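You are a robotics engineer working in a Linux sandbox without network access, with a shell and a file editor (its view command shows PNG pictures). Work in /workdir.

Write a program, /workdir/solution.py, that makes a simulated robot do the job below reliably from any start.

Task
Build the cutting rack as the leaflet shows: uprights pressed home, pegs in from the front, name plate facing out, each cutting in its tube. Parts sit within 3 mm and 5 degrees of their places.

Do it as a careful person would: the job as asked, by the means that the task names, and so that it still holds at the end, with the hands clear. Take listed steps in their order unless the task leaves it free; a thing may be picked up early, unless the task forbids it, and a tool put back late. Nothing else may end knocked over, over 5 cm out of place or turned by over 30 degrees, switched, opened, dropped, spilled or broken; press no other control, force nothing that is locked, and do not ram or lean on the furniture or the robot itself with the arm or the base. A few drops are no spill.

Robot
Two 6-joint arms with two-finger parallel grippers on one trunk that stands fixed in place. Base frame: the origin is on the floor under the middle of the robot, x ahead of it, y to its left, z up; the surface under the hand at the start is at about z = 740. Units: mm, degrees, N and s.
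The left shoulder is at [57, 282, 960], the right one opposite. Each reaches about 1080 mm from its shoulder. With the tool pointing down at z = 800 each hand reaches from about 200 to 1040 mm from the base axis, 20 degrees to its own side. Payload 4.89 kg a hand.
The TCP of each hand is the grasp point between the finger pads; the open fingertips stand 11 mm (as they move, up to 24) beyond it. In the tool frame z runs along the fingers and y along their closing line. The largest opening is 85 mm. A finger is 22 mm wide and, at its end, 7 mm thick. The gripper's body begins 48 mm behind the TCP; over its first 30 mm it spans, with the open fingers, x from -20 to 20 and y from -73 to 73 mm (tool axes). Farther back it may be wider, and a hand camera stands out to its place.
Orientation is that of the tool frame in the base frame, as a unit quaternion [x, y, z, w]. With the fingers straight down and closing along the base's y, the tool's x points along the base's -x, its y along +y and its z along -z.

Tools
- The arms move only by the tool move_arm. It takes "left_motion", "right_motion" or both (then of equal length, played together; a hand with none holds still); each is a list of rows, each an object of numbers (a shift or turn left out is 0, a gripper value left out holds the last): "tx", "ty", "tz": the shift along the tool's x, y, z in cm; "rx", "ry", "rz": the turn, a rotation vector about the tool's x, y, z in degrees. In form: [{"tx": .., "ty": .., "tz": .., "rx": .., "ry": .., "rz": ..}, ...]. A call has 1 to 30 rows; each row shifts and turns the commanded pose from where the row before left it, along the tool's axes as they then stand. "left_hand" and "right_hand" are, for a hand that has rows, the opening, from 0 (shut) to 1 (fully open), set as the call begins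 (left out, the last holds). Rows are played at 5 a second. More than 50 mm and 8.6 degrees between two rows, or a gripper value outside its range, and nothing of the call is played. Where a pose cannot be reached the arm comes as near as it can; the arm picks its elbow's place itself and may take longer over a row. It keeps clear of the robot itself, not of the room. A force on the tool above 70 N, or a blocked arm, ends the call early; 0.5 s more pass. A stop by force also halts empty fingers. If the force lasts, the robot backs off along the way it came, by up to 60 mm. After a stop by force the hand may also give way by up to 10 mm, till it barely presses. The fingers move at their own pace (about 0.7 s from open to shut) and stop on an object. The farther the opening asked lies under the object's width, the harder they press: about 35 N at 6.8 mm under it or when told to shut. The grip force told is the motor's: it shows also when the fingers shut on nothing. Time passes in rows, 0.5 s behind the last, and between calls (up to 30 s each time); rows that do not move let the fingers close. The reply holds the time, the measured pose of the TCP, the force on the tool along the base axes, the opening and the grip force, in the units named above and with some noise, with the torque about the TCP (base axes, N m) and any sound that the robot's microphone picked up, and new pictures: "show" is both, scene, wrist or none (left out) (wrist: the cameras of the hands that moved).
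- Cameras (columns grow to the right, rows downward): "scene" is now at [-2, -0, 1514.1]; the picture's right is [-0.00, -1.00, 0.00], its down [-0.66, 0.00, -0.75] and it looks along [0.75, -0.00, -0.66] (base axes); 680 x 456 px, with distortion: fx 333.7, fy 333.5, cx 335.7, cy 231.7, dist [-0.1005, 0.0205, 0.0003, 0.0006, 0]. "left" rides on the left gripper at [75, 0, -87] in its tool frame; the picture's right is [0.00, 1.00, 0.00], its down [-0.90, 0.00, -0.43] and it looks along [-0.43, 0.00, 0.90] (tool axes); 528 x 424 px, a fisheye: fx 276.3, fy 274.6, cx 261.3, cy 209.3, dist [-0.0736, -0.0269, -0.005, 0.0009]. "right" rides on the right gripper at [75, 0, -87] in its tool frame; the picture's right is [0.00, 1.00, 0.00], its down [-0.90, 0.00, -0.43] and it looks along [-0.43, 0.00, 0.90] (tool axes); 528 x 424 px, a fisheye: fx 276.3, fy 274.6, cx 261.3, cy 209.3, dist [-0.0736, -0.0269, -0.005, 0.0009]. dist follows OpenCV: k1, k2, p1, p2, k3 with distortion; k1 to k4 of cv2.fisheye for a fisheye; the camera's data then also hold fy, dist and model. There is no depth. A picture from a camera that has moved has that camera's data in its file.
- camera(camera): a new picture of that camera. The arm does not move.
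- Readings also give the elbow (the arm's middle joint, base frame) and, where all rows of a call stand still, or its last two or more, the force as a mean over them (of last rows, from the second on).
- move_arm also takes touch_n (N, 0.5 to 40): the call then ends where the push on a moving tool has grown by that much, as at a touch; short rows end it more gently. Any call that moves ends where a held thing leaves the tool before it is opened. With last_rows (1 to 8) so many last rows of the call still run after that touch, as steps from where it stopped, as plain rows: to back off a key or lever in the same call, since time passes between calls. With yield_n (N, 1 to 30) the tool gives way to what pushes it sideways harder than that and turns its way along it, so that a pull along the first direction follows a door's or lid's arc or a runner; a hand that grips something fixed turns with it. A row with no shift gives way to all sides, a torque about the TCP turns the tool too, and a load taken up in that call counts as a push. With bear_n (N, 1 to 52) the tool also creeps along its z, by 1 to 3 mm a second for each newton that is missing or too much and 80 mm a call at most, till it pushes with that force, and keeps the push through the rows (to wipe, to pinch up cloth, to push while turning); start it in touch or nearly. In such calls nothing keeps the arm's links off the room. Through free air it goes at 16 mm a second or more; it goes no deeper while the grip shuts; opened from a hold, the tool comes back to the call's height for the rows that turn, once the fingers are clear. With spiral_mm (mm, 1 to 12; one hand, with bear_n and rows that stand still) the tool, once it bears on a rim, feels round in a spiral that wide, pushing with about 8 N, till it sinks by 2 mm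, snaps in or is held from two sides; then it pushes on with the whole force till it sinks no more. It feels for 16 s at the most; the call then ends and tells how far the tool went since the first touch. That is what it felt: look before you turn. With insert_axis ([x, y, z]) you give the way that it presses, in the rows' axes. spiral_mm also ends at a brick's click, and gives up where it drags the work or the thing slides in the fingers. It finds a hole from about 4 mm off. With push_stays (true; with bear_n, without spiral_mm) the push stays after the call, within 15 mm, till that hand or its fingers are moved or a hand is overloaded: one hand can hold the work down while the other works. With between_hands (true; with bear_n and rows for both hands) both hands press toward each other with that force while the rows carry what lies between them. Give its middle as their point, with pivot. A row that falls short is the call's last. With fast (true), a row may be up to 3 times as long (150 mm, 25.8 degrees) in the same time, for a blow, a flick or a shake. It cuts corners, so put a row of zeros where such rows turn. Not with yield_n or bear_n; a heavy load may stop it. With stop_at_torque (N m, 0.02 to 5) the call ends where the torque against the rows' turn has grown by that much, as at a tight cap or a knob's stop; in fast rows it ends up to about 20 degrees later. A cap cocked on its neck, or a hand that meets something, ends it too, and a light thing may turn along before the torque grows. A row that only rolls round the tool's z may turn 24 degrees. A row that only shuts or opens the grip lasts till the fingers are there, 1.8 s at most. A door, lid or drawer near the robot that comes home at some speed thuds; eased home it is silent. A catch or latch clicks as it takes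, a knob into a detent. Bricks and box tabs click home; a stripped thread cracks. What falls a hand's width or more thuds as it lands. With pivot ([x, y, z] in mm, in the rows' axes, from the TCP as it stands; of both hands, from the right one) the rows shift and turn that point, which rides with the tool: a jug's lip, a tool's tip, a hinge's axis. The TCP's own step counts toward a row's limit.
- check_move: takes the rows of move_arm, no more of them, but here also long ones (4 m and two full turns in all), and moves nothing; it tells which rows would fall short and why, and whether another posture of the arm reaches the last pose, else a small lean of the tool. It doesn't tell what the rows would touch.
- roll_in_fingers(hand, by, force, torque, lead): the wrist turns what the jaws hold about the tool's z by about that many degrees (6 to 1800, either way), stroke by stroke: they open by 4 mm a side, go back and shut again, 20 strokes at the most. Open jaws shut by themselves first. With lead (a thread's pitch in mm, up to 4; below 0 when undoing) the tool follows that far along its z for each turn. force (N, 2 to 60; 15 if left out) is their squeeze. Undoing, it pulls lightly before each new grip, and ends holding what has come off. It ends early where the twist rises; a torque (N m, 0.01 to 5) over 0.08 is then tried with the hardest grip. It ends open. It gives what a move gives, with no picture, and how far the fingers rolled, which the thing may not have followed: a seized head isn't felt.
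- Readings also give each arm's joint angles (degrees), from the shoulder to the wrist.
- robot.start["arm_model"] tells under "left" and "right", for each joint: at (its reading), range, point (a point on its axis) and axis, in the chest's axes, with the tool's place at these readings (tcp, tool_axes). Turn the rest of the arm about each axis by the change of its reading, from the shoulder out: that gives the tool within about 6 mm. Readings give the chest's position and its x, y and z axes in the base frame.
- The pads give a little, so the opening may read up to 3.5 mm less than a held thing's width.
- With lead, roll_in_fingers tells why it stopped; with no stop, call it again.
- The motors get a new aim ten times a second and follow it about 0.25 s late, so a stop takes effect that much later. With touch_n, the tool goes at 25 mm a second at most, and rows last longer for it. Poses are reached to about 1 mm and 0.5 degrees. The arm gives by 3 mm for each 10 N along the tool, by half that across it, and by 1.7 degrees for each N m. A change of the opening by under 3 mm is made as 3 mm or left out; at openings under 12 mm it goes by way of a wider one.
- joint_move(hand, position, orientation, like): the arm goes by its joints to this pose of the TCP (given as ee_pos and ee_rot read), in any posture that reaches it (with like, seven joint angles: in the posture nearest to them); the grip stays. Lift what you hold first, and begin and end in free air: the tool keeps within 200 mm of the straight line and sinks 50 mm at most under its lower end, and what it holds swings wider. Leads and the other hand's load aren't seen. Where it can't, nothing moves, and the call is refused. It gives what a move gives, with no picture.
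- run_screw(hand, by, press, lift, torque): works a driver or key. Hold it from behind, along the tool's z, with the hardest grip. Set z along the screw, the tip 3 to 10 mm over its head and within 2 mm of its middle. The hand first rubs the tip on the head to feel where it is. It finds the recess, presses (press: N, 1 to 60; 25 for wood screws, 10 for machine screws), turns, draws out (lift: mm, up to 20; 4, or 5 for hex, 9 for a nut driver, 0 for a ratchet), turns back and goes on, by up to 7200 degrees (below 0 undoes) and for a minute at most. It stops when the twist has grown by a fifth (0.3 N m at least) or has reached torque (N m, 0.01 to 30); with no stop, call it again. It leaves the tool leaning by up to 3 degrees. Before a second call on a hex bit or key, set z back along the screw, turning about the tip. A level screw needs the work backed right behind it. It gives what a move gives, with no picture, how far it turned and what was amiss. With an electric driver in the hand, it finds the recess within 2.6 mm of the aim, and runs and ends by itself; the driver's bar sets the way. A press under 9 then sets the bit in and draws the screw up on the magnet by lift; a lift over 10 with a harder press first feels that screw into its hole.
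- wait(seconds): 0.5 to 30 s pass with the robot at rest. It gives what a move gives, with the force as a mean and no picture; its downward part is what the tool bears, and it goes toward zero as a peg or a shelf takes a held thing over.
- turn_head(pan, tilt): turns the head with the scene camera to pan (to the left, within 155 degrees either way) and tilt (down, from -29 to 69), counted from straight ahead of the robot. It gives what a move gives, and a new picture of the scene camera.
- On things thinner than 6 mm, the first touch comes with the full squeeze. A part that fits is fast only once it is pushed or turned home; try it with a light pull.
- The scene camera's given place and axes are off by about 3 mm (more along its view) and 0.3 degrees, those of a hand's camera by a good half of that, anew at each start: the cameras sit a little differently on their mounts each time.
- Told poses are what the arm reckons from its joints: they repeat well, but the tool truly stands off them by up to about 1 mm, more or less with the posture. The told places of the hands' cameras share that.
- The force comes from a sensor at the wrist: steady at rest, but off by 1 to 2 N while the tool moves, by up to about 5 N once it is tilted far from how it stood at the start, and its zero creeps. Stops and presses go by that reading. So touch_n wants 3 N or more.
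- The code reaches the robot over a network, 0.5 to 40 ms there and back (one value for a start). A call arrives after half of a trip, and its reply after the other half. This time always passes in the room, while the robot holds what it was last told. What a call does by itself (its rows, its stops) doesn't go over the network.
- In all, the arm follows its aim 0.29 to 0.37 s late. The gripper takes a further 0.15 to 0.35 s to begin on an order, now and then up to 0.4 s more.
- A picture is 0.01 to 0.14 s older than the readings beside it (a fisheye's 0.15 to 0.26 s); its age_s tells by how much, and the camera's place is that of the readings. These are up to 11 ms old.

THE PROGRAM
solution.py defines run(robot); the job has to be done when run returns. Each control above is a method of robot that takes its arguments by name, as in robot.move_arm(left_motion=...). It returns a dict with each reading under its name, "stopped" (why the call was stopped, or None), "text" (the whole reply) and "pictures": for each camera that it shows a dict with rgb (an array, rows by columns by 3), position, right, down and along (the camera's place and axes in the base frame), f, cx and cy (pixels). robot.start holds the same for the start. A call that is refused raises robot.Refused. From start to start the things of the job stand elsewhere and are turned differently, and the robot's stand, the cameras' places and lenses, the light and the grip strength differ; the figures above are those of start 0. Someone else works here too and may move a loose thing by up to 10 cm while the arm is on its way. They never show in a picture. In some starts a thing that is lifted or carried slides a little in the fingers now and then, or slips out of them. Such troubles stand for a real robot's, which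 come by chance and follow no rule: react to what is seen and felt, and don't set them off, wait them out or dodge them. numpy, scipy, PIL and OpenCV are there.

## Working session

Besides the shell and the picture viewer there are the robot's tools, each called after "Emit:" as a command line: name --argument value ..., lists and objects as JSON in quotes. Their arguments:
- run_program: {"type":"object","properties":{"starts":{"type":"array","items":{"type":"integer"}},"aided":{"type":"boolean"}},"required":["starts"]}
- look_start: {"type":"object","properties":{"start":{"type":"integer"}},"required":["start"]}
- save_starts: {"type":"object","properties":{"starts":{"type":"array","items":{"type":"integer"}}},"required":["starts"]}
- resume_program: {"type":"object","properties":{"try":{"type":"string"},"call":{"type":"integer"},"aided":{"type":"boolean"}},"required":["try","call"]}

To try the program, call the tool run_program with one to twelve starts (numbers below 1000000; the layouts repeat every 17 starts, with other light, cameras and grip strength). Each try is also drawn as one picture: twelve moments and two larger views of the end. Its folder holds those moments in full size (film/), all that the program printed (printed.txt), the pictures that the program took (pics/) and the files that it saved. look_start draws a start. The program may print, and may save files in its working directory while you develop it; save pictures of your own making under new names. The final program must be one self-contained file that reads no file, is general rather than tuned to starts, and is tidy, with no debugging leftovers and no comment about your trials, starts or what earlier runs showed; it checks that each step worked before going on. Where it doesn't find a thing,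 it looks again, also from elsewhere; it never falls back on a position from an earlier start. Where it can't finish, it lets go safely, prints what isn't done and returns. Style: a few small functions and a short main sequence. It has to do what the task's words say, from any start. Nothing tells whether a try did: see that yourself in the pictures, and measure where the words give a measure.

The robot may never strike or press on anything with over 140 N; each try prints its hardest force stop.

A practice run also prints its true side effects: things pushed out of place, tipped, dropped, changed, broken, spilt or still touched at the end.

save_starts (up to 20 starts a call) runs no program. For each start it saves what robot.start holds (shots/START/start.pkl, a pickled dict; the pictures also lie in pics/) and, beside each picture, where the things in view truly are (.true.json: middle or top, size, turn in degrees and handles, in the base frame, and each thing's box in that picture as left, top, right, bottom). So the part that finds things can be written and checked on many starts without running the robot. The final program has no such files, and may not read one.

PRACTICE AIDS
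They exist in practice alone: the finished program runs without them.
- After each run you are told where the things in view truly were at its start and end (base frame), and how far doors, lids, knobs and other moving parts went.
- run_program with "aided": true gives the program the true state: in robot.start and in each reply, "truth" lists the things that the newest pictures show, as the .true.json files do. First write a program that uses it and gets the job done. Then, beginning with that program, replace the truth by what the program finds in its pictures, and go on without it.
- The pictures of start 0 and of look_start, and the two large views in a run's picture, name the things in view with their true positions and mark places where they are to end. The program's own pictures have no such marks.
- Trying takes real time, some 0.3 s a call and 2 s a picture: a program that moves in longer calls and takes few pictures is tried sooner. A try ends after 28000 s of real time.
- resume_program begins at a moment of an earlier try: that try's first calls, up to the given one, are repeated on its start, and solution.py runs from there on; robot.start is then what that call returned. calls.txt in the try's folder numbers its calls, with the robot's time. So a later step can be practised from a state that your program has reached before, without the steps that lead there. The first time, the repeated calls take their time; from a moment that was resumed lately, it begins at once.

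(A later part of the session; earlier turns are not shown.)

```bash
cd /workdir && cat mk.sh && wc -l src/*.py && cat src/g_job.py
```

```text
#!/bin/bash
# usage: mk.sh [STOP] [RESUME]   |  mk.sh final
cd /workdir
if [ "$1" = final ]; then cat src/*.py > solution.py; else
{ cat src/*.py; echo; echo "STOP=${1:-99}; RESUME='${2}'; DROPS=[${DROPS}]; COLLECT=${COLLECT:-0}; TILT=${TILT:-0}; TRIALS=[${TRIALS}]"; cat dev/wrap.py $EXTRA; } > solution.py; fi
python3 -m py_compile solution.py && wc -l solution.py
  115 src/a_geo.py
   58 src/b_shapes.py
   20 src/b_shapes2.py
  164 src/b_shapes3.py
  261 src/c_view.py
  101 src/d_bench.py
  110 src/e_arm.py
   89 src/f_job.py
  471 src/g_job.py
 1389 total
# ---------------------------------------------------------------- the job

HOVER = 70
STOPOVER = 10   # the cost of gripping a part anew
STEADY = (0.25, 0.5, 0.25, 0.3, 0.3, 0.3)
ON_MOUNT = (1.5, 1.5, 2, 0.3, 0.3, 0.3)
STAND_OFF = {DARK_RAIL: (-75, 0, 0), GREEN_RAIL: (-75, 0, 0), PLATE: (-25, 0, 0), PEG: (0, 0, 12)}
GUIDED_BELOW = {DARK_RAIL: 41, GREEN_RAIL: 29}   # the height over its seat where a rail is past the last step
KIT = {UPRIGHT: 2, DARK_RAIL: 1, GREEN_RAIL: 1, PEG: 2, PLATE: 1, TUBE: 6, CUTTING: 6}
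LOOSE_THINGS = (GREEN_RAIL, DARK_RAIL, HOLDER, HOLDER, BLOCK, BLOCK, STAND, PEG, PEG)


class Job:
    def __init__(self, robot):
        self.robot, self.bench = robot, Bench()
        self.arms = [Arm(robot, "left"), Arm(robot, "right")]
        self.base = self.busy = None
        self.done = []

    # ------------------------------------------------------------ getting about

    def travel(self, arm, goal):
        if self.busy not in (None, arm):
            self.park(self.busy)
        self.busy = arm
        stop = arm.follow(plan_route(self.bench, arm, goal))
        if stop:
            raise Trouble(f"a move ended early: {stop}")

    def park(self, arm):
        self.travel(arm, tool_at(480, arm.sign * 520, 1080))
        self.busy = None

    def look_from(self, arm, tool):
        self.travel(arm, tool)
        return arm.look()

    def head_view(self):
        return View(self.robot.turn_head(pan=0, tilt=42)["pictures"]["scene"], np.eye(4), NO_BOXES)

    # ------------------------------------------------------------ finding things

    def survey(self):
        """Finds the base, sets the hands' cameras right by it, and then finds all the rest."""
        for arm in self.arms:
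            self.park(arm)
        views = [self.head_view()]
        self.base = self.bench.add(BASE, at(*BENCH.mean(0), TABLE))
        self.find(self.base, views, self.base.pose[:3, 3])
        for arm in self.arms:
            self.calibrate(arm)
            x, y = self.base.pose[:2, 3]
            views += [self.look_from(arm, tool_at(x - 110, y + arm.sign * aside, 1060, 0, -10)) for aside in (110, 380)]
        for kind in LOOSE_THINGS:
            self.find(self.bench.add(kind, at()), views, self.base.pose[:3, 3])
        for kind in RAILS:
            self.bench.add(REST, self.bench.all(kind)[0].pose @ at(z=-12))
        cuttings = self.bench.all(CUTTING)
        scores = [[leafiness(cutting, plant, views) for plant in PLANT_ORDER] for cutting in cuttings]
        for cutting, i in zip(cuttings, linear_sum_assignment(scores, maximize=True)[1]):
            cutting.plant = PLANT_ORDER[i]

    def look_at(self, point):
        """A view of a point from above, by the hand that reaches there best."""
        tool = tool_at(point[0] - 25, point[1], max(highest(self.bench.boxes()), TABLE + 140) + 60, 0, -10)
        return self.look_from(max(self.arms, key=lambda arm: arm.spare(tool)), tool)

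    def find(self, thing, views, near):
        """Searches the views for a thing, then the table from close by, beginning near a point."""
        spots = [apply(self.base.pose, np.array((x, y, 0))) for x in (-130, 0, 110) for y in range(-480, 481, 160)]
        for spot in (None, *sorted(spots, key=lambda spot: norm(spot - near))):
            if self.bench.search(thing, views if spot is None else [self.look_at(spot)]):
                if thing.kind is not PEG:
                    return
                if self.bench.search(thing, [self.look_at(thing.pose[:3, 3])], around(thing, 25)):
                    return
        raise Trouble(f"the {thing.kind.name} is not to be found")

    def calibrate(self, arm):
        """Learns how the camera sits on its hand from four views of the base."""
        base, views = self.base, []
        for aside, height, yaw in ((150, 200, 0), (60, 150, 90), (60, 90, 0), (60, 90, -90)):
            views.append(self.look_from(arm, tool_at(*base.pose[:3, 3] + (-20, arm.sign * aside, height), yaw=yaw)))
            self.bench.fit(base, views[-1:], on_table(BASE, 7))
        for scale in (1, 0.3):
            spread = scale * np.array((*on_table(BASE, 2), *ON_MOUNT))
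            motion, mount, support = align(base.edges, views, grown(base.boxes, -1.5), base.pose, spread)
            if support < BASE.least_fit:
                raise Trouble(f"the {arm.side} camera's views of the base do not agree")
            base.pose, arm.mount = motion @ base.pose, arm.mount @ mount
            for view in views:
                view.pose = view.pose @ mount

    def locate(self, thing, view):
        """Measures a thing anew, after the one that it stands on; tells whether that one is found."""
        root = thing.root
        support = self.bench.fit(root, [view], on_table(root.kind, 2))
        return support > root.kind.least_fit or (
            root.kind.colour is not None and self.bench.search(root, [view], around(root, 130), support + 0.2))

    def shows(self, part, view):
        """Measures a part anew; tells whether the view shows it in its seat."""
        if not self.locate(part, view):
            return False
        return part.seat.owner is None or self.bench.fit(part, [view], IN_SEAT, part.pose) > part.kind.least_fit

    def confirms(self, part, view):
        """Tells whether a part is in its seat beyond doubt: leaves and the plate's face must show too."""
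        if not self.shows(part, view):
            return False
        if part.kind is PLATE:
            return facing(part.pose, [view]) > 0
        return not part.plant or leafiness(part, part.plant, [view]) > 0.15

    def check_hold(self, plan, part, view):
        """Measures how the part sits in the fingers: as before, or slid down and drooping."""
        if not plan.holds():
            raise Trouble(f"the {part.kind.name} is not in the fingers")
        pads = plan.arm.pose @ at(z=fingertip(plan.width) - 6)
        level = unit(np.cross(pads[:3, 1], -Z))
        pads[:3, 0], pads[:3, 2] = level, np.cross(level, pads[:3, 1])
        before, sliding = part.pose, (0.5, 0.5, 4, 0.3, part.kind.swing, 0.3)
        support, best = self.bench.fit(part, [view], STEADY, pads), part.seat
        for sunk in (0, 5, 10) if part.kind in (UPRIGHT, TUBE) and support < 0.7 else (0,):
            part.pose = pose(sunk * pads[:3, 2]) @ before
            slid = max(self.bench.fit(part, [view], sliding, pads) for _ in range(2))
            if slid >= support + 0.08:
                support, best = slid, part.seat
        part.seat = best
        if max(support, slid) < part.kind.least_fit:
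            raise Trouble(f"the {part.kind.name} has moved in the fingers")

    def measure(self, plan, part, seat):
        """Measures the held part and its seat in one picture; tells whether the seat is found."""
        view = plan.arm.look()
        self.check_hold(plan, part, view)
        if seat.owner is None:
            return True
        found = self.locate(seat.owner, view)
        if found and seat.owner.seat.owner:
            self.bench.fit(seat.owner, [view], IN_SEAT, seat.owner.pose)
        return found

    # ------------------------------------------------------------ moving parts

    def pick(self, plan, part):
        arm, planned = plan.arm, part.pose

        def aim(height):
            if not self.shows(part, arm.look()) or distance(planned, part.pose) > 6 or angle(planned, part.pose) > 6:
                raise Trouble(f"the {part.kind.name} is not where it was")
            arm.slide(at(z=height) @ part.pose @ plan.tool)

        def snag(what):
            part.snags += (plan.tool,)
            return Trouble(f"the {part.kind.name} {what}")

        self.travel(arm, at(z=HOVER) @ part.pose @ plan.tool)
        arm.grip(plan.opening)
        aim(HOVER)
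        if arm.slide(part.pose @ plan.tool, touch_n=6):
            raise snag("has something in the fingers' way")
        aim(0)
        arm.grip(plan.width - part.kind.squeeze - 0.1 * len(part.snags))
        if not plan.holds():
            raise snag("is not between the fingers")
        held = inv(arm.pose) @ part.pose
        held[1, 3] = inv(plan.tool)[1, 3]
        origin, floor, part.seat = part.seat, lowest(part.boxes), Seat(arm, held)
        arm.slide(origin.exit @ arm.pose, touch_n=25)
        self.check_hold(plan, part, arm.look())
        if lowest(part.boxes) < floor + 2:
            arm.slide(inv(origin.exit) @ arm.pose, touch_n=4)
            part.seat = origin
            raise snag("does not come up with the hand")

    def place(self, plan, part, seat):
        arm, in_rack = plan.arm, seat.owner is not None and seat.owner.root is self.base
        stand_off = pose(STAND_OFF.get(part.kind, (0, 0, 0))) if in_rack else at()
        special = {PEG: self.push_in, DARK_RAIL: self.thread, GREEN_RAIL: self.thread} if in_rack else {}
        insert = special.get(part.kind, self.lower_in)
        for _ in range(3):
            self.travel(arm, stand_off @ entrance(part, seat))
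            known, is_in = self.base.pose, False
            if not self.measure(plan, part, seat):
                raise Trouble(f"the {seat.owner.root.kind.name} is not where it was")
            if part.kind in RAILS and distance(known, self.base.pose) < 2.5 and angle(known, self.base.pose) < 1:
                self.base.pose = known  # a held rail hides too much of the rack for a fine measure
            arm.slide(stand_off @ entrance(part, seat), touch_n=12)
            try:
                is_in = insert(plan, part, seat)
            finally:
                if not is_in:
                    arm.slide(seat.exit @ arm.pose, touch_n=25)
            if is_in:
                break
        else:
            raise Trouble(f"the {part.kind.name} does not go in")
        part.seat = seat
        self.release(plan)
        if in_rack and part.kind is UPRIGHT:
            self.press(arm, part)
        if not (self.confirms(part, arm.look()) or self.confirms(part, self.look_at(part.pose[:3, 3]))):
            raise Trouble(f"the {part.kind.name} is not seen in its place")

    def lower_in(self, plan, part, seat):
        """Lowers a part into its seat, and feels round where it catches; tells whether it is in."""
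        arm, left = plan.arm, np.inf
        slack = 12 if part.kind is UPRIGHT else 2
        line_up(arm, part, seat)
        if seat.owner is None:
            arm.shift(to_go(part, seat) - 6 * Z, 1.5, touch_n=4)
            return True
        for _ in range(6):
            arm.shift(to_go(part, seat) - Z, 2.5, touch_n=part.kind.touch)
            self.measure(plan, part, seat)
            before, left = left, -to_go(part, seat)[2]
            if left < slack:
                return norm(to_go(part, seat)[:2]) < 4
            if left > before - 1:
                if part.kind is CUTTING:
                    break
                arm.feel_in()
        return False

    def thread(self, plan, rail, seat):
        """Eases a rail down the uprights, giving way to them; tells whether it is on both.

        Where an end hangs on a step, the rail is levelled and swayed. Where it binds below the
        steps, it is left to slide the rest, since pushing on would wedge it.
        """
        arm, hangs = plan.arm, 0
        line_up(arm, rail, seat)
        for _ in range(45):
            low, high = sorted((rail.pose @ at(y=y) - seat.pose)[2, 3] for y in UPRIGHT_YS)
            askew, guided = high - low > 4.5, high < GUIDED_BELOW[rail.kind]
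            hangs += askew
            if high < 2.5 or askew and (guided or hangs > 8):
                break
            middle = at(*rail.pose[:2, 3], seat.pose[2, 3] + high - (1 if askew else 4), yaw_of(rail.pose))
            path = arm.line(arm.pose, middle @ inv(rail.seat.place), 0.4 if hangs else 1)
            sways = (0.9 if hangs and not guided else 0) * np.sin(np.arange(len(path))[::-1] * np.pi / 2)
            arm.follow([turn(yaw * Z, middle[:3, 3]) @ tool for yaw, tool in zip(sways, path)], yield_n=1.5, touch_n=12)
            self.check_hold(plan, rail, arm.look())
        return high < GUIDED_BELOW[rail.kind] + 3

    def push_in(self, plan, peg, seat):
        """Slides a peg into its hole, a little high so that its head clears the rail; tells whether it is in."""
        arm = plan.arm
        arm.slide(at(z=0.8) @ entrance(peg, seat), 2, touch_n=4)
        rise = (at(z=0.8) @ entrance(peg, seat) - arm.pose)[2, 3]
        for depth in (-23, 1, 1, 1, 1):
            x, y, _ = (seat.pose @ at(depth) - peg.pose)[:3, 3]
            arm.shift((x, y, rise), 1.5, touch_n=4)
            self.measure(plan, peg, seat)
            left = to_go(peg, seat) @ seat.pose[:3, 0]
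            if not 1.5 < left < 27.5:
                break
            rise = 0.5 if depth > 0 and left > 17 else 0
            if left < 17:   # let go for a moment, a wedged peg lines up with its hole
                arm.grip(plan.opening)
                arm.grip(plan.width - PEG.squeeze)
        return left < 2

    def release(self, plan):
        plan.arm.grip(plan.opening)
        plan.arm.slide(plan.arm.within_reach(at(z=HOVER) @ plan.arm.pose), 8)

    def press(self, arm, upright):
        """Presses an upright home with the shut fingers."""
        home = upright.pose @ at(z=104 + fingertip(0)) @ DOWN
        self.travel(arm, at(z=25) @ home)
        arm.grip(0)
        for _ in range(3):
            arm.slide(home, 2, touch_n=5)
            arm.follow([arm.pose] * 20, bear_n=50)
            proud = arm.pose[2, 3] - home[2, 3]
            for _ in range(2):  # the first move only takes the push off
                arm.slide(at(z=HOVER) @ home, 12)
            if proud < 2:
                return
        raise Trouble("the upright does not snap home")

    def stopovers(self, part):
        """The free seats where a part may be put down to be gripped anew."""
        kind, base = part.kind, self.base.pose
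        if kind is CUTTING:
            seats = [Seat(tube, at(z=120), (0, 0, 74)) for tube in self.bench.all(TUBE)]
            seats += [Seat(block, place, (0, 0, rise))
                      for block in self.bench.all(BLOCK) for _, place, rise in CONTENTS[BLOCK]]
            return [seat for seat in seats if min(distance(seat.pose, t.pose) for t in self.bench.all(CUTTING)) > 20]
        if kind is GREEN_RAIL:
            return [Seat(None, self.bench.all(REST)[0].pose @ at(z=12))]
        if kind is PLATE:
            return [Seat(self.bench.all(STAND)[0], at(z=12, yaw=yaw), (0, 0, 20)) for yaw in (0, 180)]
        rests = [lying(kind, rotation) for rotation in kind.rests]
        rests = sorted(rests, key=lambda rest: -rest[2, :3] @ part.pose[2, :3])[:1] + rests[:2] * (kind is PEG)
        spots = {UPRIGHT: [at(-22, y, 24, yaw) for y in (-110, 110) for yaw in ALONG_X],
                 PEG: [at(-150, y, 0, yaw) for y in (-170, 170) for yaw in range(0, 360, 45)]}.get(kind, ())
        places = [base @ spot @ rest for spot in spots for rest in rests]
        others = self.bench.boxes(without=[part, self.base])
        return [Seat(None, place) for place in places if gaps(place @ kind.boxes, others).min() > 9]

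    def next_move(self, part, goal):
        """The plan for the part's next move and where that ends: at the goal or on the cheapest way there."""
        stops = [seat for seat in self.stopovers(part) if distance(seat.pose, goal.pose) > 20]
        ways = dict.fromkeys([goal, *stops], (np.inf, Plan(np.inf), goal))   # effort, first plan, first stop
        here, effort, first = part.seat, 0, ()
        while here is not goal:
            for there in ways:
                spent = effort + (0 if there is goal else STOPOVER ** 2)
                allowed = min(ways[there][0], ways[goal][0]) - spent
                unsure = part.kind is PEG and here.pose[2, 3] > TABLE + 0.5   # only a flat peg is measured finely
                if allowed > 0 and not (unsure and there is goal):
                    plan = plan_grip(self.bench, self.arms, part, here, there, np.sqrt(allowed))
                    if plan.arm:
                        ways[there] = spent + plan.cost ** 2, *(first or (plan, there))
            here = min(ways, key=lambda seat: ways[seat][0])
            effort, *first = ways.pop(here)
        return first

    def free(self, kind, plant=None):
        return [thing for thing in self.bench.all(kind) if thing not in self.done and thing.plant == plant]

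    def source(self, kind, goal, plant=None):
        """The handiest free part of a kind that a hand can bring to the goal, if there is one."""
        parts = sorted(self.free(kind, plant),
                       key=lambda part: part.pose[0, 3] if plant else distance(part.pose, goal.pose))
        return next((part for part in parts if self.next_move(part, goal)[0].arm), None)

    def put_back(self, plan, part, seat):
        """Returns a held part to a seat; failing that, lowers it until it stands on something."""
        try:
            self.place(plan, part, seat)
        except Trouble:
            if part.seat.owner is plan.arm and plan.holds():
                plan.arm.shift((TABLE - lowest(part.boxes) - 5) * Z, touch_n=4)

    def recover(self, plan, part, seats):
        """Frees the hand after a trouble, and finds the part again: in one of the seats or fallen."""
        if part.seat.owner is plan.arm and plan.holds():
            self.put_back(plan, part, seats[0])
        last = part.pose
        if part.seat.owner is plan.arm:
            part.seat = seats[0]
        self.release(plan)
        seats = sorted((seat for seat in seats if seat.owner), key=lambda seat: distance(seat.pose, last))
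        if not any(self.sits_in(part, seat) for seat in seats):
            self.retrieve(part, last)
            near = (seat for seat in seats if distance(seat.pose, part.pose) < 2 and angle(seat.pose, part.pose) < 2)
            part.seat = next(near, part.seat)
        if part.kind is UPRIGHT and part.seat.owner is self.base:
            self.press(plan.arm, part)

    def sits_in(self, part, seat):
        part.seat = NOWHERE
        view = self.look_at(seat.pose[:3, 3])
        if not self.locate(seat.owner, view):
            self.find(seat.owner.root, [view], seat.pose[:3, 3])
            view = self.look_at(seat.pose[:3, 3])
        part.seat = seat
        return self.confirms(part, view)

    def retrieve(self, part, last):
        """Looks from five sides where a part was last, and then ever farther from there."""
        kind, part.seat = part.kind, NOWHERE
        if kind in (TUBE, CUTTING):
            raise Trouble(f"a {kind.name} has fallen")
        spots = [self.base.pose @ at(x, y) for x in (-100, 110) for y in range(-440, 441, 220)]
        for spot in (last, *sorted(spots, key=lambda spot: distance(spot, last))):
            views = [self.look_at(spot[:3, 3] + aside) for aside in (0, 130 * Y, 110 * X, -130 * Y, -110 * X)]
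            if self.bench.trace(part, views, pose(spot[:3, 3], rotvec(last))):
                twins = [part.pose @ twin for twin in kind.twins]
                part.pose = min(twins, key=lambda twin: (kind is PLATE and facing(twin, views) < 0, angle(twin, last)))
                return
        raise Trouble(f"the {kind.name} is lost")

    def install(self, kind, goal, plant=None):
        """Brings a part to its place in the rack, setting about it anew after each trouble."""
        part = self.source(kind, goal, plant) or self.free(kind, plant)[0]
        for _ in range(12):
            if kind is UPRIGHT and part.seat.owner is None:    # so that the hand will lean over free room
                twins = [part.pose @ twin for twin in kind.twins]
                part.pose = min(twins, key=lambda twin: twin[2, :2] @ np.sign(goal.place[:2, 3]))
            origin, (plan, seat) = part.seat, self.next_move(part, goal)
            if plan.arm is None:
                raise Trouble(f"there is no way to grip the {kind.name}")
            try:
                if kind in RAILS and seat is goal:
                    self.locate(self.base, self.look_from(plan.arm, goal.exit @ goal.pose @ plan.tool))
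                self.pick(plan, part)
                self.place(plan, part, seat)
            except Trouble as trouble:
                print(f"{trouble}; trying again".capitalize())
                self.recover(plan, part, [origin, seat])
            if part.seat.owner is goal.owner and distance(part.pose, goal.pose) < 3:
                self.done.append(part)
                return part
        raise Trouble(f"the {kind.name} could not be put in its place")

    def ease(self, goal, plant):
        """How easily the hand that is nearest to a cutting reaches its goal."""
        cutting = min(self.free(CUTTING, plant), key=lambda part: part.pose[0, 3])
        arm = min(self.arms, key=lambda arm: norm(arm.shoulder - cutting.pose[:3, 3]))
        return arm.spare(goal.pose @ DOWN)

    def build(self):
        base = self.base
        uprights = [self.install(UPRIGHT, Seat(base, at(5, y, 24), (0, 0, 28))) for y in UPRIGHT_YS]
        self.install(DARK_RAIL, Seat(base, at(5, 0, 48.7), (0, 0, 90)))
        green = self.install(GREEN_RAIL, Seat(base, at(5, 0, 94), (0, 0, 45)))
        for upright in uprights:
            self.install(PEG, Seat(upright, at(-8, 0, 78.2), (-38, 0, 0)))
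        self.install(PLATE, Seat(base, at(-32.5, 0, 24), (0, 0, 20)))
        tubes = [self.install(TUBE, Seat(green, at(0, y, -87), (0, 0, 106))) for y in TUBE_YS]
        goals = [(Seat(tube, at(z=120), (0, 0, 74)), plant) for tube, plant in zip(tubes, PLANT_ORDER)]
        goals.sort(key=lambda entry: self.ease(*entry))
        while goals:
            possible = (i for i, entry in enumerate(goals) if self.source(CUTTING, *entry))
            self.install(CUTTING, *goals.pop(next(possible, 0)))


def lying(kind, rotation):
    """The pose of a part, so turned, that rests with its middle over the origin."""
    place = rotation @ at(*-kind.middle)
    return at(z=-lowest(place @ kind.boxes)) @ place


def leafiness(cutting, plant, views):
    """How much of the place of a cutting's leaves has that plant's colour, from 0 to 1."""
    leaves = apply(cutting.pose, np.array([list(product((-2, 0, 2), range(-9, 10, 3), range(20, 52, 4)))]))
    hues = np.concatenate([view.colours(leaves)[0] - view.table_colour for view in views])[:, :2]
    return np.nan_to_num(np.exp(-(norm(hues - LEAVES[plant], axis=1) / 0.3) ** 2)).mean()


def facing(plate, views):
    """Above 0 if a name plate at that pose has its light face where the views show it."""
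    face = apply(plate, np.array([list(product((0,), range(-30, 31, 5), (12, 18, 24)))]))
    lights = [view.colours(face)[0, :, 2] - view.table_colour[2] + 0.6 for view in views]
    return np.nansum([light * (unit(face[0] - view.eye) @ plate[:3, 0]) for light, view in zip(lights, views)])


def entrance(part, seat):
    """The pose of the hand that holds a part just outside its seat."""
    return seat.exit @ seat.pose @ inv(part.seat.place)


def line_up(arm, part, seat):
    """Brings a held part exactly before its seat. The joints stick and slip, so each move misses a little."""
    for allowed in np.geomspace(0.5, 2, 10):
        if abs(seat.exit @ seat.pose @ part.kind.boxes - part.boxes)[:, :2].sum(2).max() < allowed:
            return
        arm.slide(entrance(part, seat), touch_n=12)


def to_go(part, seat):
    return (seat.pose - part.pose)[:3, 3]


def run(robot):
    job = Job(robot)
    try:
        job.survey()
        job.build()
        print("The rack is built.")
    except Trouble as trouble:
        missing = Counter(KIT) - Counter(part.kind for part in job.done)
        print(f"Giving up: {trouble}. Not in place:", ", ".join(f"{n} x {kind.name}" for kind, n in missing.items()))
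    with suppress(Trouble):
        job.park(job.busy or job.arms[0])
```

```bash
cd /workdir && cat src/e_arm.py src/f_job.py
```

```text
# ---------------------------------------------------------------- the arms

WRIST_BEHIND_TCP, WRIST_LINK, WRIST_ASIDE, ARM_LENGTH, ROLL_LIMIT = 242, 100, 134, 808, 168


def tool_at(x, y, z, lean_x=0, lean_y=0, yaw=0):
    return pose((x, y, z), (lean_x, lean_y, 0)) @ at(yaw=yaw) @ DOWN


class Arm:
    """One arm: where it is, what it can reach, and its moves."""

    def __init__(self, robot, side):
        self.robot, self.side, self.sign = robot, side, 1 if side == "left" else -1
        start = robot.start
        self.shoulder = start["chest position"] + start["arm_model"][side]["point"][0] @ np.array(start["chest axes"])
        self.mount = np.eye(4)
        self.read(start)

    def read(self, reply):
        rotation = Rotation.from_quat(reply[self.side + "_ee_rot"])
        self.pose = pose(reply[self.side + "_ee_pos"], rotation.as_rotvec(degrees=True))
        self.opening, self.grip_force = reply[self.side + "_opening"], reply[self.side + "_grip_force"]

    def settle(self):
        self.read(self.robot.wait(seconds=0.5))
        return self

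    def posture(self, tools):
        """For tool poses: the forearm's end from the shoulder, the wrist's link and side, its roll."""
        along = tools[..., :3, 2]
        wrist = tools[..., :3, 3] - WRIST_BEHIND_TCP * along - self.shoulder
        heading = np.arctan2(wrist[..., 1], wrist[..., 0])
        heading += self.sign * np.arcsin(WRIST_ASIDE / norm(wrist[..., :2], axis=-1).clip(WRIST_ASIDE))
        left = np.stack([-np.sin(heading), np.cos(heading), 0 * heading], -1)
        link = unit(np.cross(along, left))
        roll = np.degrees(np.arctan2(*(-(link * tools[..., :3, axis]).sum(-1) for axis in (1, 0))))
        return wrist + self.sign * WRIST_ASIDE * left - WRIST_LINK * link, link, left, roll

    def spare(self, tools):
        """How much reach is left at tool poses; below 0 they are out of reach."""
        forearm, _, _, roll = self.posture(tools)
        return np.where(abs(roll) < ROLL_LIMIT, ARM_LENGTH - norm(forearm, axis=-1), -100)

    def within_reach(self, tool):
        """The pose, drawn in toward the shoulder as far as need be."""
        forearm = self.posture(tool)[0]
        excess = norm(forearm[:2]) - np.sqrt(ARM_LENGTH ** 2 - forearm[2] ** 2)
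        return pose(-max(0, excess) * unit(forearm * (1, 1, 0))) @ tool

    def boxes(self, tools, opening):
        """The hand, the wrist and the forearm's end at tool poses."""
        forearm, link, left, _ = self.posture(tools)
        frames = np.zeros((2, *tools.shape))
        frames[..., 3, 3] = 1
        for frame, (x, y) in zip(frames, ((link, -self.sign * left), (unit(-forearm), left))):
            frame[..., :3, :] = np.stack([x, y, np.cross(x, y), self.shoulder + forearm], -1)
        parts = [tools @ part for part in hand_boxes(opening)]
        return np.stack([*parts, frames[0] @ box(55, (0, 190), 55), frames[1] @ box((-55, 300), 55, 55)], -3)

    def line(self, start, end, step):
        """Poses from start to end, about a step apart, that don't wind the wrist past its stop."""
        ends = []
        for tool in (start, end):
            lean = unit(np.cross(-Z, tool[:3, 2])) * np.degrees(np.arccos(np.clip(-tool[2, 2], -1, 1)))
            yaw = yaw_of(pose(rotvec=-lean) @ tool @ DOWN)
            ends.append([*tool[:3, 3], *lean[:2], yaw + 360 * round((self.posture(tool)[3] - yaw) / 360)])
        change = np.subtract(*ends)
        count = int(max(norm(change[:3]) / step, norm(change[3:]) / min(7, step / 2))) + 1
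        return [tool_at(*values) for values in np.linspace(*ends, count + 1)[1:]]

    def follow(self, path, **options):
        """Moves through the poses; gives the reason if the move ends early."""
        for first in range(0, len(path), 30):
            poses = [self.pose, *path[first:first + 30]]
            steps = [inv(a) @ b for a, b in zip(poses, poses[1:])]
            rows = [dict(zip(("tx", "ty", "tz", "rx", "ry", "rz"), map(float, (*s[:3, 3] / 10, *rotvec(s)))))
                    for s in steps]
            try:
                reply = self.robot.move_arm(**{self.side + "_motion": rows}, **options)
            except self.robot.Refused as refusal:
                return str(refusal)
            self.read(reply)
            if reply["stopped"] or distance(self.pose, poses[-1]) > 15:
                return reply["stopped"] or "fell short"
        return None

    def slide(self, goal, step=4, **options):
        return self.follow(self.line(self.pose, goal, step), **options)

    def shift(self, by, step=4, **options):
        return self.slide(pose(by) @ self.pose, step, **options)

    def feel_in(self):
        """Feels round for the hole that the held part has just missed."""
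        self.follow([self.pose] * 5, bear_n=8, spiral_mm=3.5, insert_axis=(-self.pose[2, :3]).tolist())

    def grip(self, opening):
        self.follow([self.pose], **{self.side + "_hand": float(np.clip(opening / 85, 0, 1))})

    def bears(self):
        """Tells whether the fingers bear on something. On a soft thing their force comes and goes."""
        return self.grip_force > 0.25 or any(self.settle().grip_force > 0.25 for _ in range(7))

    def look(self):
        self.settle()
        picture = self.robot.camera(camera=self.side)["pictures"][self.side]
        return View(picture, self.mount, self.pose @ hand_boxes(self.opening)[:-1])


# ---------------------------------------------------------------- planning

@dataclass
class Plan:
    """An arm's grip on a part: the tool's pose in the part's frame, and the fingers' opening."""
    cost: float
    arm: Arm = None
    tool: np.ndarray = None
    width: float = 0
    opening: float = 0

    def holds(self):
        return self.arm.opening > self.width - 4.5 and self.arm.bears()


def crowding(boxes, obstacles):
    """For each row of boxes a cost that grows as they near the obstacles; endless where they touch."""
    near = gaps(boxes.reshape(-1, 4, 4), obstacles).reshape(len(boxes), -1)
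    return np.where(near.min(1) < 0.6, np.inf, (np.maximum(0, 1 - near / 8) ** 2).sum(1) / 3)


def plan_grip(bench, arms, part, start, goal, limit=np.inf):
    """The best way to take a part from one seat to another with a single grip; no arm if none is under the limit."""
    costs, widths, tools = map(np.array, zip(*part.kind.grips))
    for snag in part.snags:
        costs = costs + 5 * (abs((tools - snag) / (0.25, 0.25, 0.25, 15)).max((1, 2)) < 1)
    poses = np.array([start.pose, goal.pose, start.exit @ start.pose, goal.exit @ goal.pose])[:, None] @ tools
    tilt = np.degrees(np.arccos(np.clip(-poses[..., 2, 2], -1, 1))).max(0)
    others = [TABLE_BOX, *bench.boxes(without=[part])]
    stations = []   # the part's pose, the hand's rise over it, whether the hand is open
    for seat in (start, goal):
        stations += [(seat.pose, 0, False), *((seat.pose, rise, True) for rise in (0, 25, 50))]
    stations += [(pose(share * goal.exit[:3, 3]) @ goal.pose, 0, False) for share in (0.4, 1)]
    best = Plan(limit)
    for arm, width, (slack, extra) in product(arms, set(widths), ((14, 0), (7, 1.5))):
        spare, roll = arm.spare(poses).min(0), abs(arm.posture(poses)[3]).max(0)
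        total = costs + extra + (tilt / 12) ** 2 + (roll / 130) ** 2 + 2 * np.exp(-spare / 12) + np.exp(-spare / 100)
        total[(spare < 0) | (tilt > 62) | (widths != width)] = np.inf
        wide = min(85, width + slack)
        for batch in np.array_split(np.argsort(total), len(total) // 40 + 1):
            for place, rise, is_open in stations:
                batch = batch[total[batch] < best.cost]
                if len(batch):
                    hand = arm.boxes(at(z=rise) @ place @ tools[batch], wide if is_open else width)
                    total[batch] += crowding(hand, np.array([*others, *(place @ part.kind.boxes)[part.kind.tender]]))
            for i in batch:
                if total[i] < best.cost:
                    best = Plan(total[i], arm, tools[i], width, wide)
    return best


def lowest(boxes):
    return (boxes[:, 2, 3] - abs(boxes[:, 2, :3]).sum(1)).min()


def highest(boxes):
    return (boxes[:, 2, 3] + abs(boxes[:, 2, :3]).sum(1)).max()


def plan_route(bench, arm, goal):
    """Poses that take the hand and its load to the goal: straight if near, else over everything."""
    load = [thing for thing in bench.things if thing.seat.owner is arm]
    carried = np.concatenate([NO_BOXES, *(inv(arm.pose) @ thing.boxes for thing in load)])
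    obstacles = np.array([TABLE_BOX, *bench.boxes(without=load)])

    def moving(tool):
        return np.concatenate([arm.boxes(tool, round(arm.opening)), tool @ carried])

    def raised(tool, margin):
        return at(z=max(0, max(highest(obstacles), TABLE + 140) + margin - lowest(moving(tool)))) @ tool

    def path(corners, step):
        return [arm.within_reach(tool) for a, b in zip([arm.pose, *corners], corners) for tool in arm.line(a, b, step)]

    def clearance(tools):
        return min(gaps(moving(tool), obstacles).min() for tool in tools)

    at_ends = clearance([arm.pose, goal])
    routes = [[goal]] if distance(arm.pose, goal) < 110 and at_ends > 0 else []
    routes += [[raised(arm.pose, margin), raised(goal, margin), goal] for margin in (25, 5, -25, -55)]
    for needed in (min(8, at_ends - 0.5), min(0.5, at_ends - 0.5)):
        for corners in routes:
            if clearance(path(corners, 14)) > needed:
                tools = [arm.pose, *path(corners, 30)]
                return [tool for leg in zip(tools, tools[1:])
                        for tool in arm.line(*leg, 8 if clearance(leg) < 12 else 40)]
    raise Trouble("there is no free way for the hand")
```

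```bash
cd /workdir && cat src/b_shapes.py src/b_shapes2.py src/b_shapes3.py src/d_bench.py
```

```text
# ---------------------------------------------------------------- shapes
# An edge is a row of samples, each a point, the edge's direction and its two faces' normals.

SQUARE = np.array([(1, -1), (1, 1), (-1, 1), (-1, -1)])
ROUND = np.array([(np.cos(a), np.sin(a)) for a in np.radians(np.arange(0, 360, 15))])


def edge(start, end, normal_a, normal_b):
    length = norm(end - start)
    count = int(np.clip(length / 3, 1, 6 + length / 12))
    return [(start + (end - start) * (i + 1) / (count + 1), unit(end - start), normal_a, normal_b)
            for i in range(count)]


def shell(outline, *levels):
    """The edges of a solid that has the outline at each level (z, half size in x, half size in y)."""
    levels = [(levels[0][0], 0, 0), *levels, (levels[-1][0], 0, 0)]
    rings = np.array([[(a * u, b * v, z) for u, v in outline] for z, a, b in levels], float)
    ahead = np.roll(rings, -1, axis=1)
    faces = unit(np.cross(ahead[1:] - rings[:-1], rings[1:] - ahead[:-1]))
    samples = []
    for i, k in product(range(1, len(levels) - 1), range(len(outline))):
        samples += edge(rings[i, k], ahead[i, k], faces[i - 1, k], faces[i, k])
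        if i < len(levels) - 2 and levels[i + 1][0] - levels[i][0] > 4:
            samples += edge(rings[i, k], rings[i + 1, k], faces[i, k - 1], faces[i, k])
    return np.array(samples)


def hole(outline, a, b, x=0, y=0, z=0):
    """The rim of a hole in an upward face."""
    ring = np.array([(x + a * u, y + b * v, z) for u, v in outline], float)
    return np.array([sample for p, q in zip(ring, np.roll(ring, -1, axis=0))
                     for sample in edge(p, q, Z, np.zeros(3))])


def moved(frame, edges):
    result = edges @ frame[:3, :3].T
    result[:, 0] += frame[:3, 3]
    return result


def slab(a, b, low, high, x=0):
    return moved(at(x), shell(SQUARE, (low, a, b), (high, a, b)))


def grips(width, centres, yaws, depths, pitches, leans=(0,), shift=0, frame=np.eye(4)):
    """Ways to hold a part, each (cost, width, tool pose in the part's frame).

    The pads meet the part at a centre (x, y, z, cost), that deep from their tips. Pitch turns
    the tool about its closing line, lean tilts that line, and a pitched pad meets the part
    nearer to its lower corner by `shift` for each degree.
    """
    ways = []
    for (*centre, cost), yaw, depth, pitch, lean in product(centres, yaws, depths, pitches, leans):
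        tool = frame @ at(*centre, yaw) @ DOWN @ pose(rotvec=(lean, 0, 0)) @ pose(rotvec=(0, pitch, 0))
        cost += (lean / 5) ** 2 + (max(depths) - depth) / 3
        ways.append((cost, width, tool @ at(shift * pitch, 0, depth - fingertip(width))))
    return ways
def fingertip(opening):
    """How far the fingertips stand beyond the TCP."""
    return np.sqrt(57 ** 2 - (opening / 2 - 5.7) ** 2) - 32.5


@lru_cache
def hand_boxes(opening):
    """The gripper in its tool frame: fingers and links, then palm, body, lamp and camera."""
    gap, tip = opening / 2, fingertip(opening)
    finger = [box(11, (gap, gap + 7.5), (tip - 38, tip)),
              box(8, (gap + 7, gap + 13.5), (tip - 38, tip - 4)),
              box(19.5, (gap, gap + 14), (tip - 56, tip - 33)),
              box(14, (gap + 13, gap + 31), (tip - 52, tip - 36)),
              box(19.5, (0.85 * gap, gap + 34), (tip - 66, tip - 52)),
              box(19.5, (0, 58 + gap / 3), (-95, tip - 66))]
    body = [box(20, 42, (-100, -48)), box(38, 38, (-290, -78)),
            box((-58, -30), 20, (-122, -81)), box((60, 101), 22, (-118, -82))]
    return np.array([*finger, *(at(yaw=180) @ part for part in finger), *body])


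# ---------------------------------------------------------------- the kit
# A thing's frame has z up, x from the rack's front to its back and y along the rack.
# Colours are log(red / green), log(blue / green) and log(green), less those of the table.

@dataclass(eq=False)
class Kind:
    name: str
    boxes: list
    edges: list
    colour: tuple = None
    grain: float = 11       # the step of the search for it
    yaws: float = 45        # how far from square it may stand
    grips: list = ()
    squeeze: float = 8      # how far under its width the fingers are sent
    swing: float = 1        # how far it may turn as it slides between the pads
    touch: float = 12       # the push that ends a stroke into its seat
    least_fit: float = 0.5  # the share of its edges that must show
    tender: slice = slice(0)    # the boxes that the fingers must keep off
    rests: tuple = ()       # how it is turned when it lies loose
    alike: tuple = ()       # the axes about which half a turn leaves its shape the same

    @cached_property
    def corners(self):
        return np.concatenate([apply(part, CUBE) for part in self.boxes])

    @cached_property
    def middle(self):
        return (self.corners.min(0) + self.corners.max(0)) / 2

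    @cached_property
    def levers(self):
        """How far it reaches from each axis through its middle."""
        return np.array([norm(np.cross(self.corners - self.middle, axis), axis=1).max() for axis in (X, Y, Z)])

    @cached_property
    def twins(self):
        return [np.eye(4), *(turn(180 * axis, self.middle) for axis in self.alike)]


DARK_WOOD, LIGHT_WOOD, GREEN_PAINT = (0.42, -0.28, -0.55), (0.31, -0.36, 0.1), (-0.23, -0.34, -0.15)
PLATE_FACES = (0.14, -0.18, 0.05), (-0.05, -0.16, -0.85)
LEAVES = {"pothos": (0.02, -0.95), "inch plant": (0.46, 0.23), "coleus": (1.05, -0.16)}
PLANT_ORDER = ["pothos", "inch plant", "coleus"] * 2
TUBE_YS, UPRIGHT_YS = (130, 78, 26, -26, -78, -130), (175, -175)
ALONG_X, ALONG_Y = (90, -90), (0, 180)
PITCHES, STEEP = range(-50, 51, 10), [side * pitch for side in (1, -1) for pitch in range(35, 121, 5)]


def rail(name, window, colour):
    edges = [slab(26, 200, 0, 8), *(hole(ROUND, 13.1, 13.1, 0, y, 8) for y in TUBE_YS),
             *(hole(SQUARE, window, 13.5, 0, y, 8) for y in UPRIGHT_YS)]
    centres = [(0, y, 4, (y / 38) ** 2) for y in range(-156, 157, 26)]
    ways = grips(52, centres, ALONG_X, (8, 6), range(-40, 41, 10), range(-12, 13, 3), shift=0.12)
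    ways += grips(52, [(0, y, z, cost + 8) for _, y, z, cost in centres], ALONG_X, (3, 1.5), (0,), (-6, 0, 6))
    ways += grips(26, [(0, 0, 4, 14)], ALONG_Y, (2.5, 1), (0,))     # a finger in each of the middle holes
    return Kind(name, [box(26, 200, (0, 8))], edges, colour, grips=ways, swing=4, alike=(X, Y, Z))


BASE = Kind("base", [box(40, 200, (0, 24)), box((-39, -26), 47, (24, 32))],
            [slab(40, 200, 0, 24), *(hole(ROUND, 13.1, 13.1, 5, y, 24) for y in TUBE_YS),
             *(hole(SQUARE, 8.35, 13.35, 5, y, 24) for y in UPRIGHT_YS)], DARK_WOOD, least_fit=0.4)
RAILS = DARK_RAIL, GREEN_RAIL = rail("dark rail", 16.5, DARK_WOOD), rail("green rail", 8.5, GREEN_PAINT)
REST = Kind("rail rest", [box(35, (96, 112), (0, 12)), box(35, (-112, -96), (0, 12)), box(10, 96, (0, 5))],
            [], LIGHT_WOOD)
HOLDER = Kind("tube holder", [box((-125, 125), 33, (0, 30))], [slab(125, 33, 0, 30)], LIGHT_WOOD)
BLOCK = Kind("cutting block", [box(90, 35, (0, 75))], [slab(90, 35, 0, 75)], LIGHT_WOOD, yaws=90)
STAND = Kind("plate stand", [box(20, 50, (0, 12)), box(6.5, 47, (12, 20))], [slab(20, 50, 0, 12)],
             LIGHT_WOOD, grain=6, yaws=90)
UPRIGHT = Kind(
    "upright",
    [box(8, 13, (-16, 0)), box(24, 13, (0, 24.7)), box(16, 13, (24.7, 70)), box(8, 13, (70, 104))],
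    [shell(SQUARE, (-16, 6, 11), (-14, 8, 13), (0, 8, 13)), slab(24, 13, 0, 24.7),
     shell(SQUARE, (24.7, 16, 13), (66.6, 16, 13), (70, 14, 11)),
     shell(SQUARE, (70, 8, 13), (100, 8, 13), (104, 5.6, 10.6)),
     *(moved(pose((0, 0, 84), (0, side, 0)), hole(SQUARE, 6.6, 6.5, z=8)) for side in (90, -90))],
    LIGHT_WOOD, alike=(Z,),
    rests=[pose(rotvec=(0, 90 + tip, 0)) @ at(yaw=roll) for roll, tip in ((0, 11), (90, 0), (180, 11), (270, 0))],
    grips=grips(26, [(0, 0, 85, 0)], ALONG_Y, (18,), PITCHES)
    + [way for z, half in ((12, 24), (50, 16), (90, 8))
       for way in grips(26, [(0, 0, z, 8 + abs(z - 50) / 20)], ALONG_Y, (8, 3, 8 - half), STEEP)
       + grips(2 * half, [(0, 0, z, 8 + abs(z - 50) / 20)], ALONG_X, (8, 3, -5), STEEP)])
PEG = Kind(
    "peg", [box((-18, 0), 10, (0, 18)), box((0, 30), 6, (0, 12))],
    [slab(8.5, 9.7, 0.3, 17.3, x=-9.4),
     moved(pose((0, 0, 6.1), (0, 90, 0)), shell(SQUARE, (-0.9, 5.9, 5.9), (27.2, 5.9, 5.9), (30, 3.5, 3.5)))],
    DARK_WOOD, grain=4, yaws=180, swing=4,
    rests=[pose(rotvec=(0, tip, 0)) @ pose(rotvec=(roll, 0, 0))
           for roll, tip in ((0, 0), (0, -90), (90, 8), (180, 12), (270, 8))],
    grips=grips(20, [(-13.5, 0, 10, 0)], ALONG_Y, (8, 6, 4), PITCHES)
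    + grips(48, [(6, 0, 6, 2)], ALONG_X, (4.5, 3), PITCHES, shift=0.15)
    + [way for roll in (0, 90, 180, 270)
       for way in grips(18 if roll % 180 else 20, [(-8, 0, 10, 8), (-9, 0, 12, 8), (-6, 0, 9, 8)], ALONG_Y, (0,),
                        range(-65, 66, 5), frame=turn((roll, 0, 0), (0, 0, 9)))])
PLATE = Kind("name plate", [box(1.5, 40, (0, 30))], [slab(1.5, 40, 0, 30)], least_fit=0.4, alike=(X, Y, Z),
             grips=grips(80, [(x, 0, 22, abs(x) / 4) for x in (0, -4, -7)], ALONG_Y, (8, 6), PITCHES)
             + grips(80, [(0, 0, 22, 8)], ALONG_Y, (0.6,), (-45, 45), shift=-0.232))
TUBE = Kind("tube", [box(10.3, 10.3, (0, 120))], [hole(ROUND, r, r, z=120.3) for r in (12.4, 10.8)],
            swing=0.2, least_fit=0.6,
            grips=grips(25, [(0, 0, 108, 0)], range(0, 360, 30), (13, 10, 7), range(-30, 31, 10)))
CUTTING = Kind(
    "cutting", [box(3, 3, (-66, -12)), box(8, 8, (-12, 0)), box(11.3, 11.3, (0, 11)),
                box(3, 18.5, (15, 44)), box(3, 12, (44, 54)), box(3, 7, (54, 62))],
    [shell(ROUND, (0, 13.5, 13.8), (11.6, 13.3, 13.6))],
    squeeze=1.7, swing=0.6, touch=5, least_fit=0.25, tender=slice(3, None),
    grips=grips(28, [(0, 0, 6, 0)], [side + yaw for side in ALONG_X for yaw in range(-30, 31, 10)],
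                (4.5, 3.5, 2.5), range(-42, 43, 7), (0, 4, -4), shift=0.18))


@dataclass(eq=False)
class Seat:
    """A place on the table (no owner), on a thing or in a hand, and the straight way out of it."""
    owner: object
    place: np.ndarray
    way: tuple = (0, 0, 30)

    @property
    def frame(self):
        return np.eye(4) if self.owner is None else self.owner.pose

    @property
    def pose(self):
        return self.frame @ self.place

    @property
    def exit(self):
        return pose(self.frame[:3, :3] @ self.way)


@dataclass(eq=False)
class Thing:
    kind: Kind
    seat: Seat
    plant: str = None
    snags: tuple = ()       # the grips that have failed on it

    @property
    def pose(self):
        return self.seat.pose

    @pose.setter
    def pose(self, value):
        self.seat = Seat(self.seat.owner, inv(self.seat.frame) @ value, self.seat.way)

    @property
    def boxes(self):
        return self.pose @ np.array(self.kind.boxes)

    @property
    def edges(self):
        return moved(self.pose, np.concatenate(self.kind.edges))

    @property
    def root(self):
        return self.seat.owner.root if isinstance(self.seat.owner, Thing) else self


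NOWHERE = Seat(None, at())
CONTENTS = {
    HOLDER: [(UPRIGHT, at(85, 0, 30), 30), *((TUBE, at(x, 0, 8), 35) for x in (-100, -45, 10))],
    BLOCK: [(CUTTING, at(x, 0, 75), 74) for x in (-60, 0, 60)],
    STAND: [(PLATE, at(z=12), 20)],
}


# ---------------------------------------------------------------- what stands where

TABLE_BOX = box((400, 1300), 900, (TABLE - 40, TABLE))
IN_SEAT = (0.7, 0.7, 0.5, 1, 1, 1)
GOOD_FIT = 0.5


def on_table(kind, reach):
    """The spread of a thing that stands on the table and may be about `reach` off."""
    radius = max(norm(part[:2, :3].sum(1)) for part in kind.boxes)
    return reach, reach, 0, 0, 0, np.degrees(reach / radius)


def around(thing, reach):
    return thing.pose[:2, 3] + np.array([[-reach], [reach]])


class Bench:
    """The things on the table, as last measured."""

    def __init__(self):
        self.things = []

    def all(self, kind):
        return [thing for thing in self.things if thing.kind is kind]

    def family(self, thing):
        return [thing] + [t for child in self.things if child.seat.owner is thing for t in self.family(child)]

    def boxes(self, without=()):
        return np.concatenate([NO_BOXES, *(t.boxes for t in self.things if t not in without)])

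    def add(self, kind, place):
        thing = Thing(kind, Seat(None, place))
        self.things += [thing, *(Thing(part, Seat(thing, seat, (0, 0, rise)))
                                 for part, seat, rise in CONTENTS.get(kind, ()))]
        return thing

    def fit(self, thing, views, spread, frame=None, least_fit=None):
        """Moves a thing, with what it carries, onto its edges in the views; tells how well they fit."""
        edges = np.concatenate([t.edges for t in self.family(thing)])
        frame = at(*thing.pose[:3, 3]) if frame is None else frame
        motion, _, support = align(edges, views, grown(self.boxes(), -1.5), frame, spread)
        if support > (thing.kind.least_fit if least_fit is None else least_fit):
            thing.pose = motion @ thing.pose
        return support

    def search(self, thing, views, area=BENCH, to_beat=0):
        """Looks for a thing anywhere in an area of the table; tells whether it is found."""
        kind, before, others = thing.kind, thing.seat, self.boxes(without=self.family(thing))
        rest = at(z=12 if kind in RAILS else 0)
        close = [view for view in views if len(view.hands)] or views
        best = 0, before
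        for score, place in islice(sightings(kind, rest, views, others, area), 4):
            thing.seat = Seat(None, place)
            support = min(self.fit(thing, close, on_table(kind, reach)) for reach in (0.5 * kind.grain, 1))
            if support > max(GOOD_FIT, to_beat) and gaps(thing.boxes, np.array([TABLE_BOX, *others])).min() > -4:
                best = max(best, (support + 0.5 * score, thing.seat), key=lambda entry: entry[0])
        thing.seat = best[1]
        return best[1] is not before

    def trace(self, part, views, last):
        """Looks for a part that fell from its last pose, however it lies; tells whether it is found."""
        kind, others = part.kind, [thing for thing in self.things if thing is not part]
        solid = np.array([TABLE_BOX, *self.boxes(without=[part])])

        def refined(place):
            part.seat = Seat(None, place)
            for reach in (2.5, 1, 0.5):
                spread = reach * np.array((1, 1, 1, *np.degrees(1 / kind.levers)))
                support = self.fit(part, views, spread, part.pose @ at(*kind.middle), least_fit=0)
            near = gaps(part.boxes, solid).min(0) < 3
            rests = near[1:].any() or near[0] and abs(part.pose[2, :3]).max() > 0.95
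            return support * (rests and lowest(part.boxes) > TABLE - 3), part.pose

        fits = [refined(place) for place in islice(tumbles(kind, views, others, last), 10)]
        long_axis, rolls = np.eye(3)[np.argmin(kind.levers)], range(45, 360, 45) if kind.rests else ()
        fits += [refined(place @ turn(roll * long_axis, kind.middle)) for _, place in fits for roll in rolls]
        support, best = max(fits, key=itemgetter(0), default=(0, last))
        if support < (0.7 if kind is PEG else 0.6):
            part.seat = NOWHERE
            return False
        part.seat = Seat(None, grounded(kind, levelled(kind, best), solid))
        if angle(part.pose, best) > 12 or self.fit(part, views, on_table(kind, 1)) < support - 0.06:
            part.seat = Seat(None, best)
        return True


def levelled(kind, place):
    """The nearest pose in which a part lies square on one of its sides."""
    axis = np.argmax(abs(place[2, :3]))
    lean = np.cross(place[:3, axis] * np.sign(place[2, axis]), Z)
    return turn(np.degrees(lean), apply(place, kind.middle)) @ place


def grounded(kind, place, solid):
    """The pose of a part, made to touch what is under it where it nearly does."""
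    gap = gaps(place @ kind.boxes, solid).min()
    return at(z=-gap if abs(gap) < 3 else 0) @ place
```

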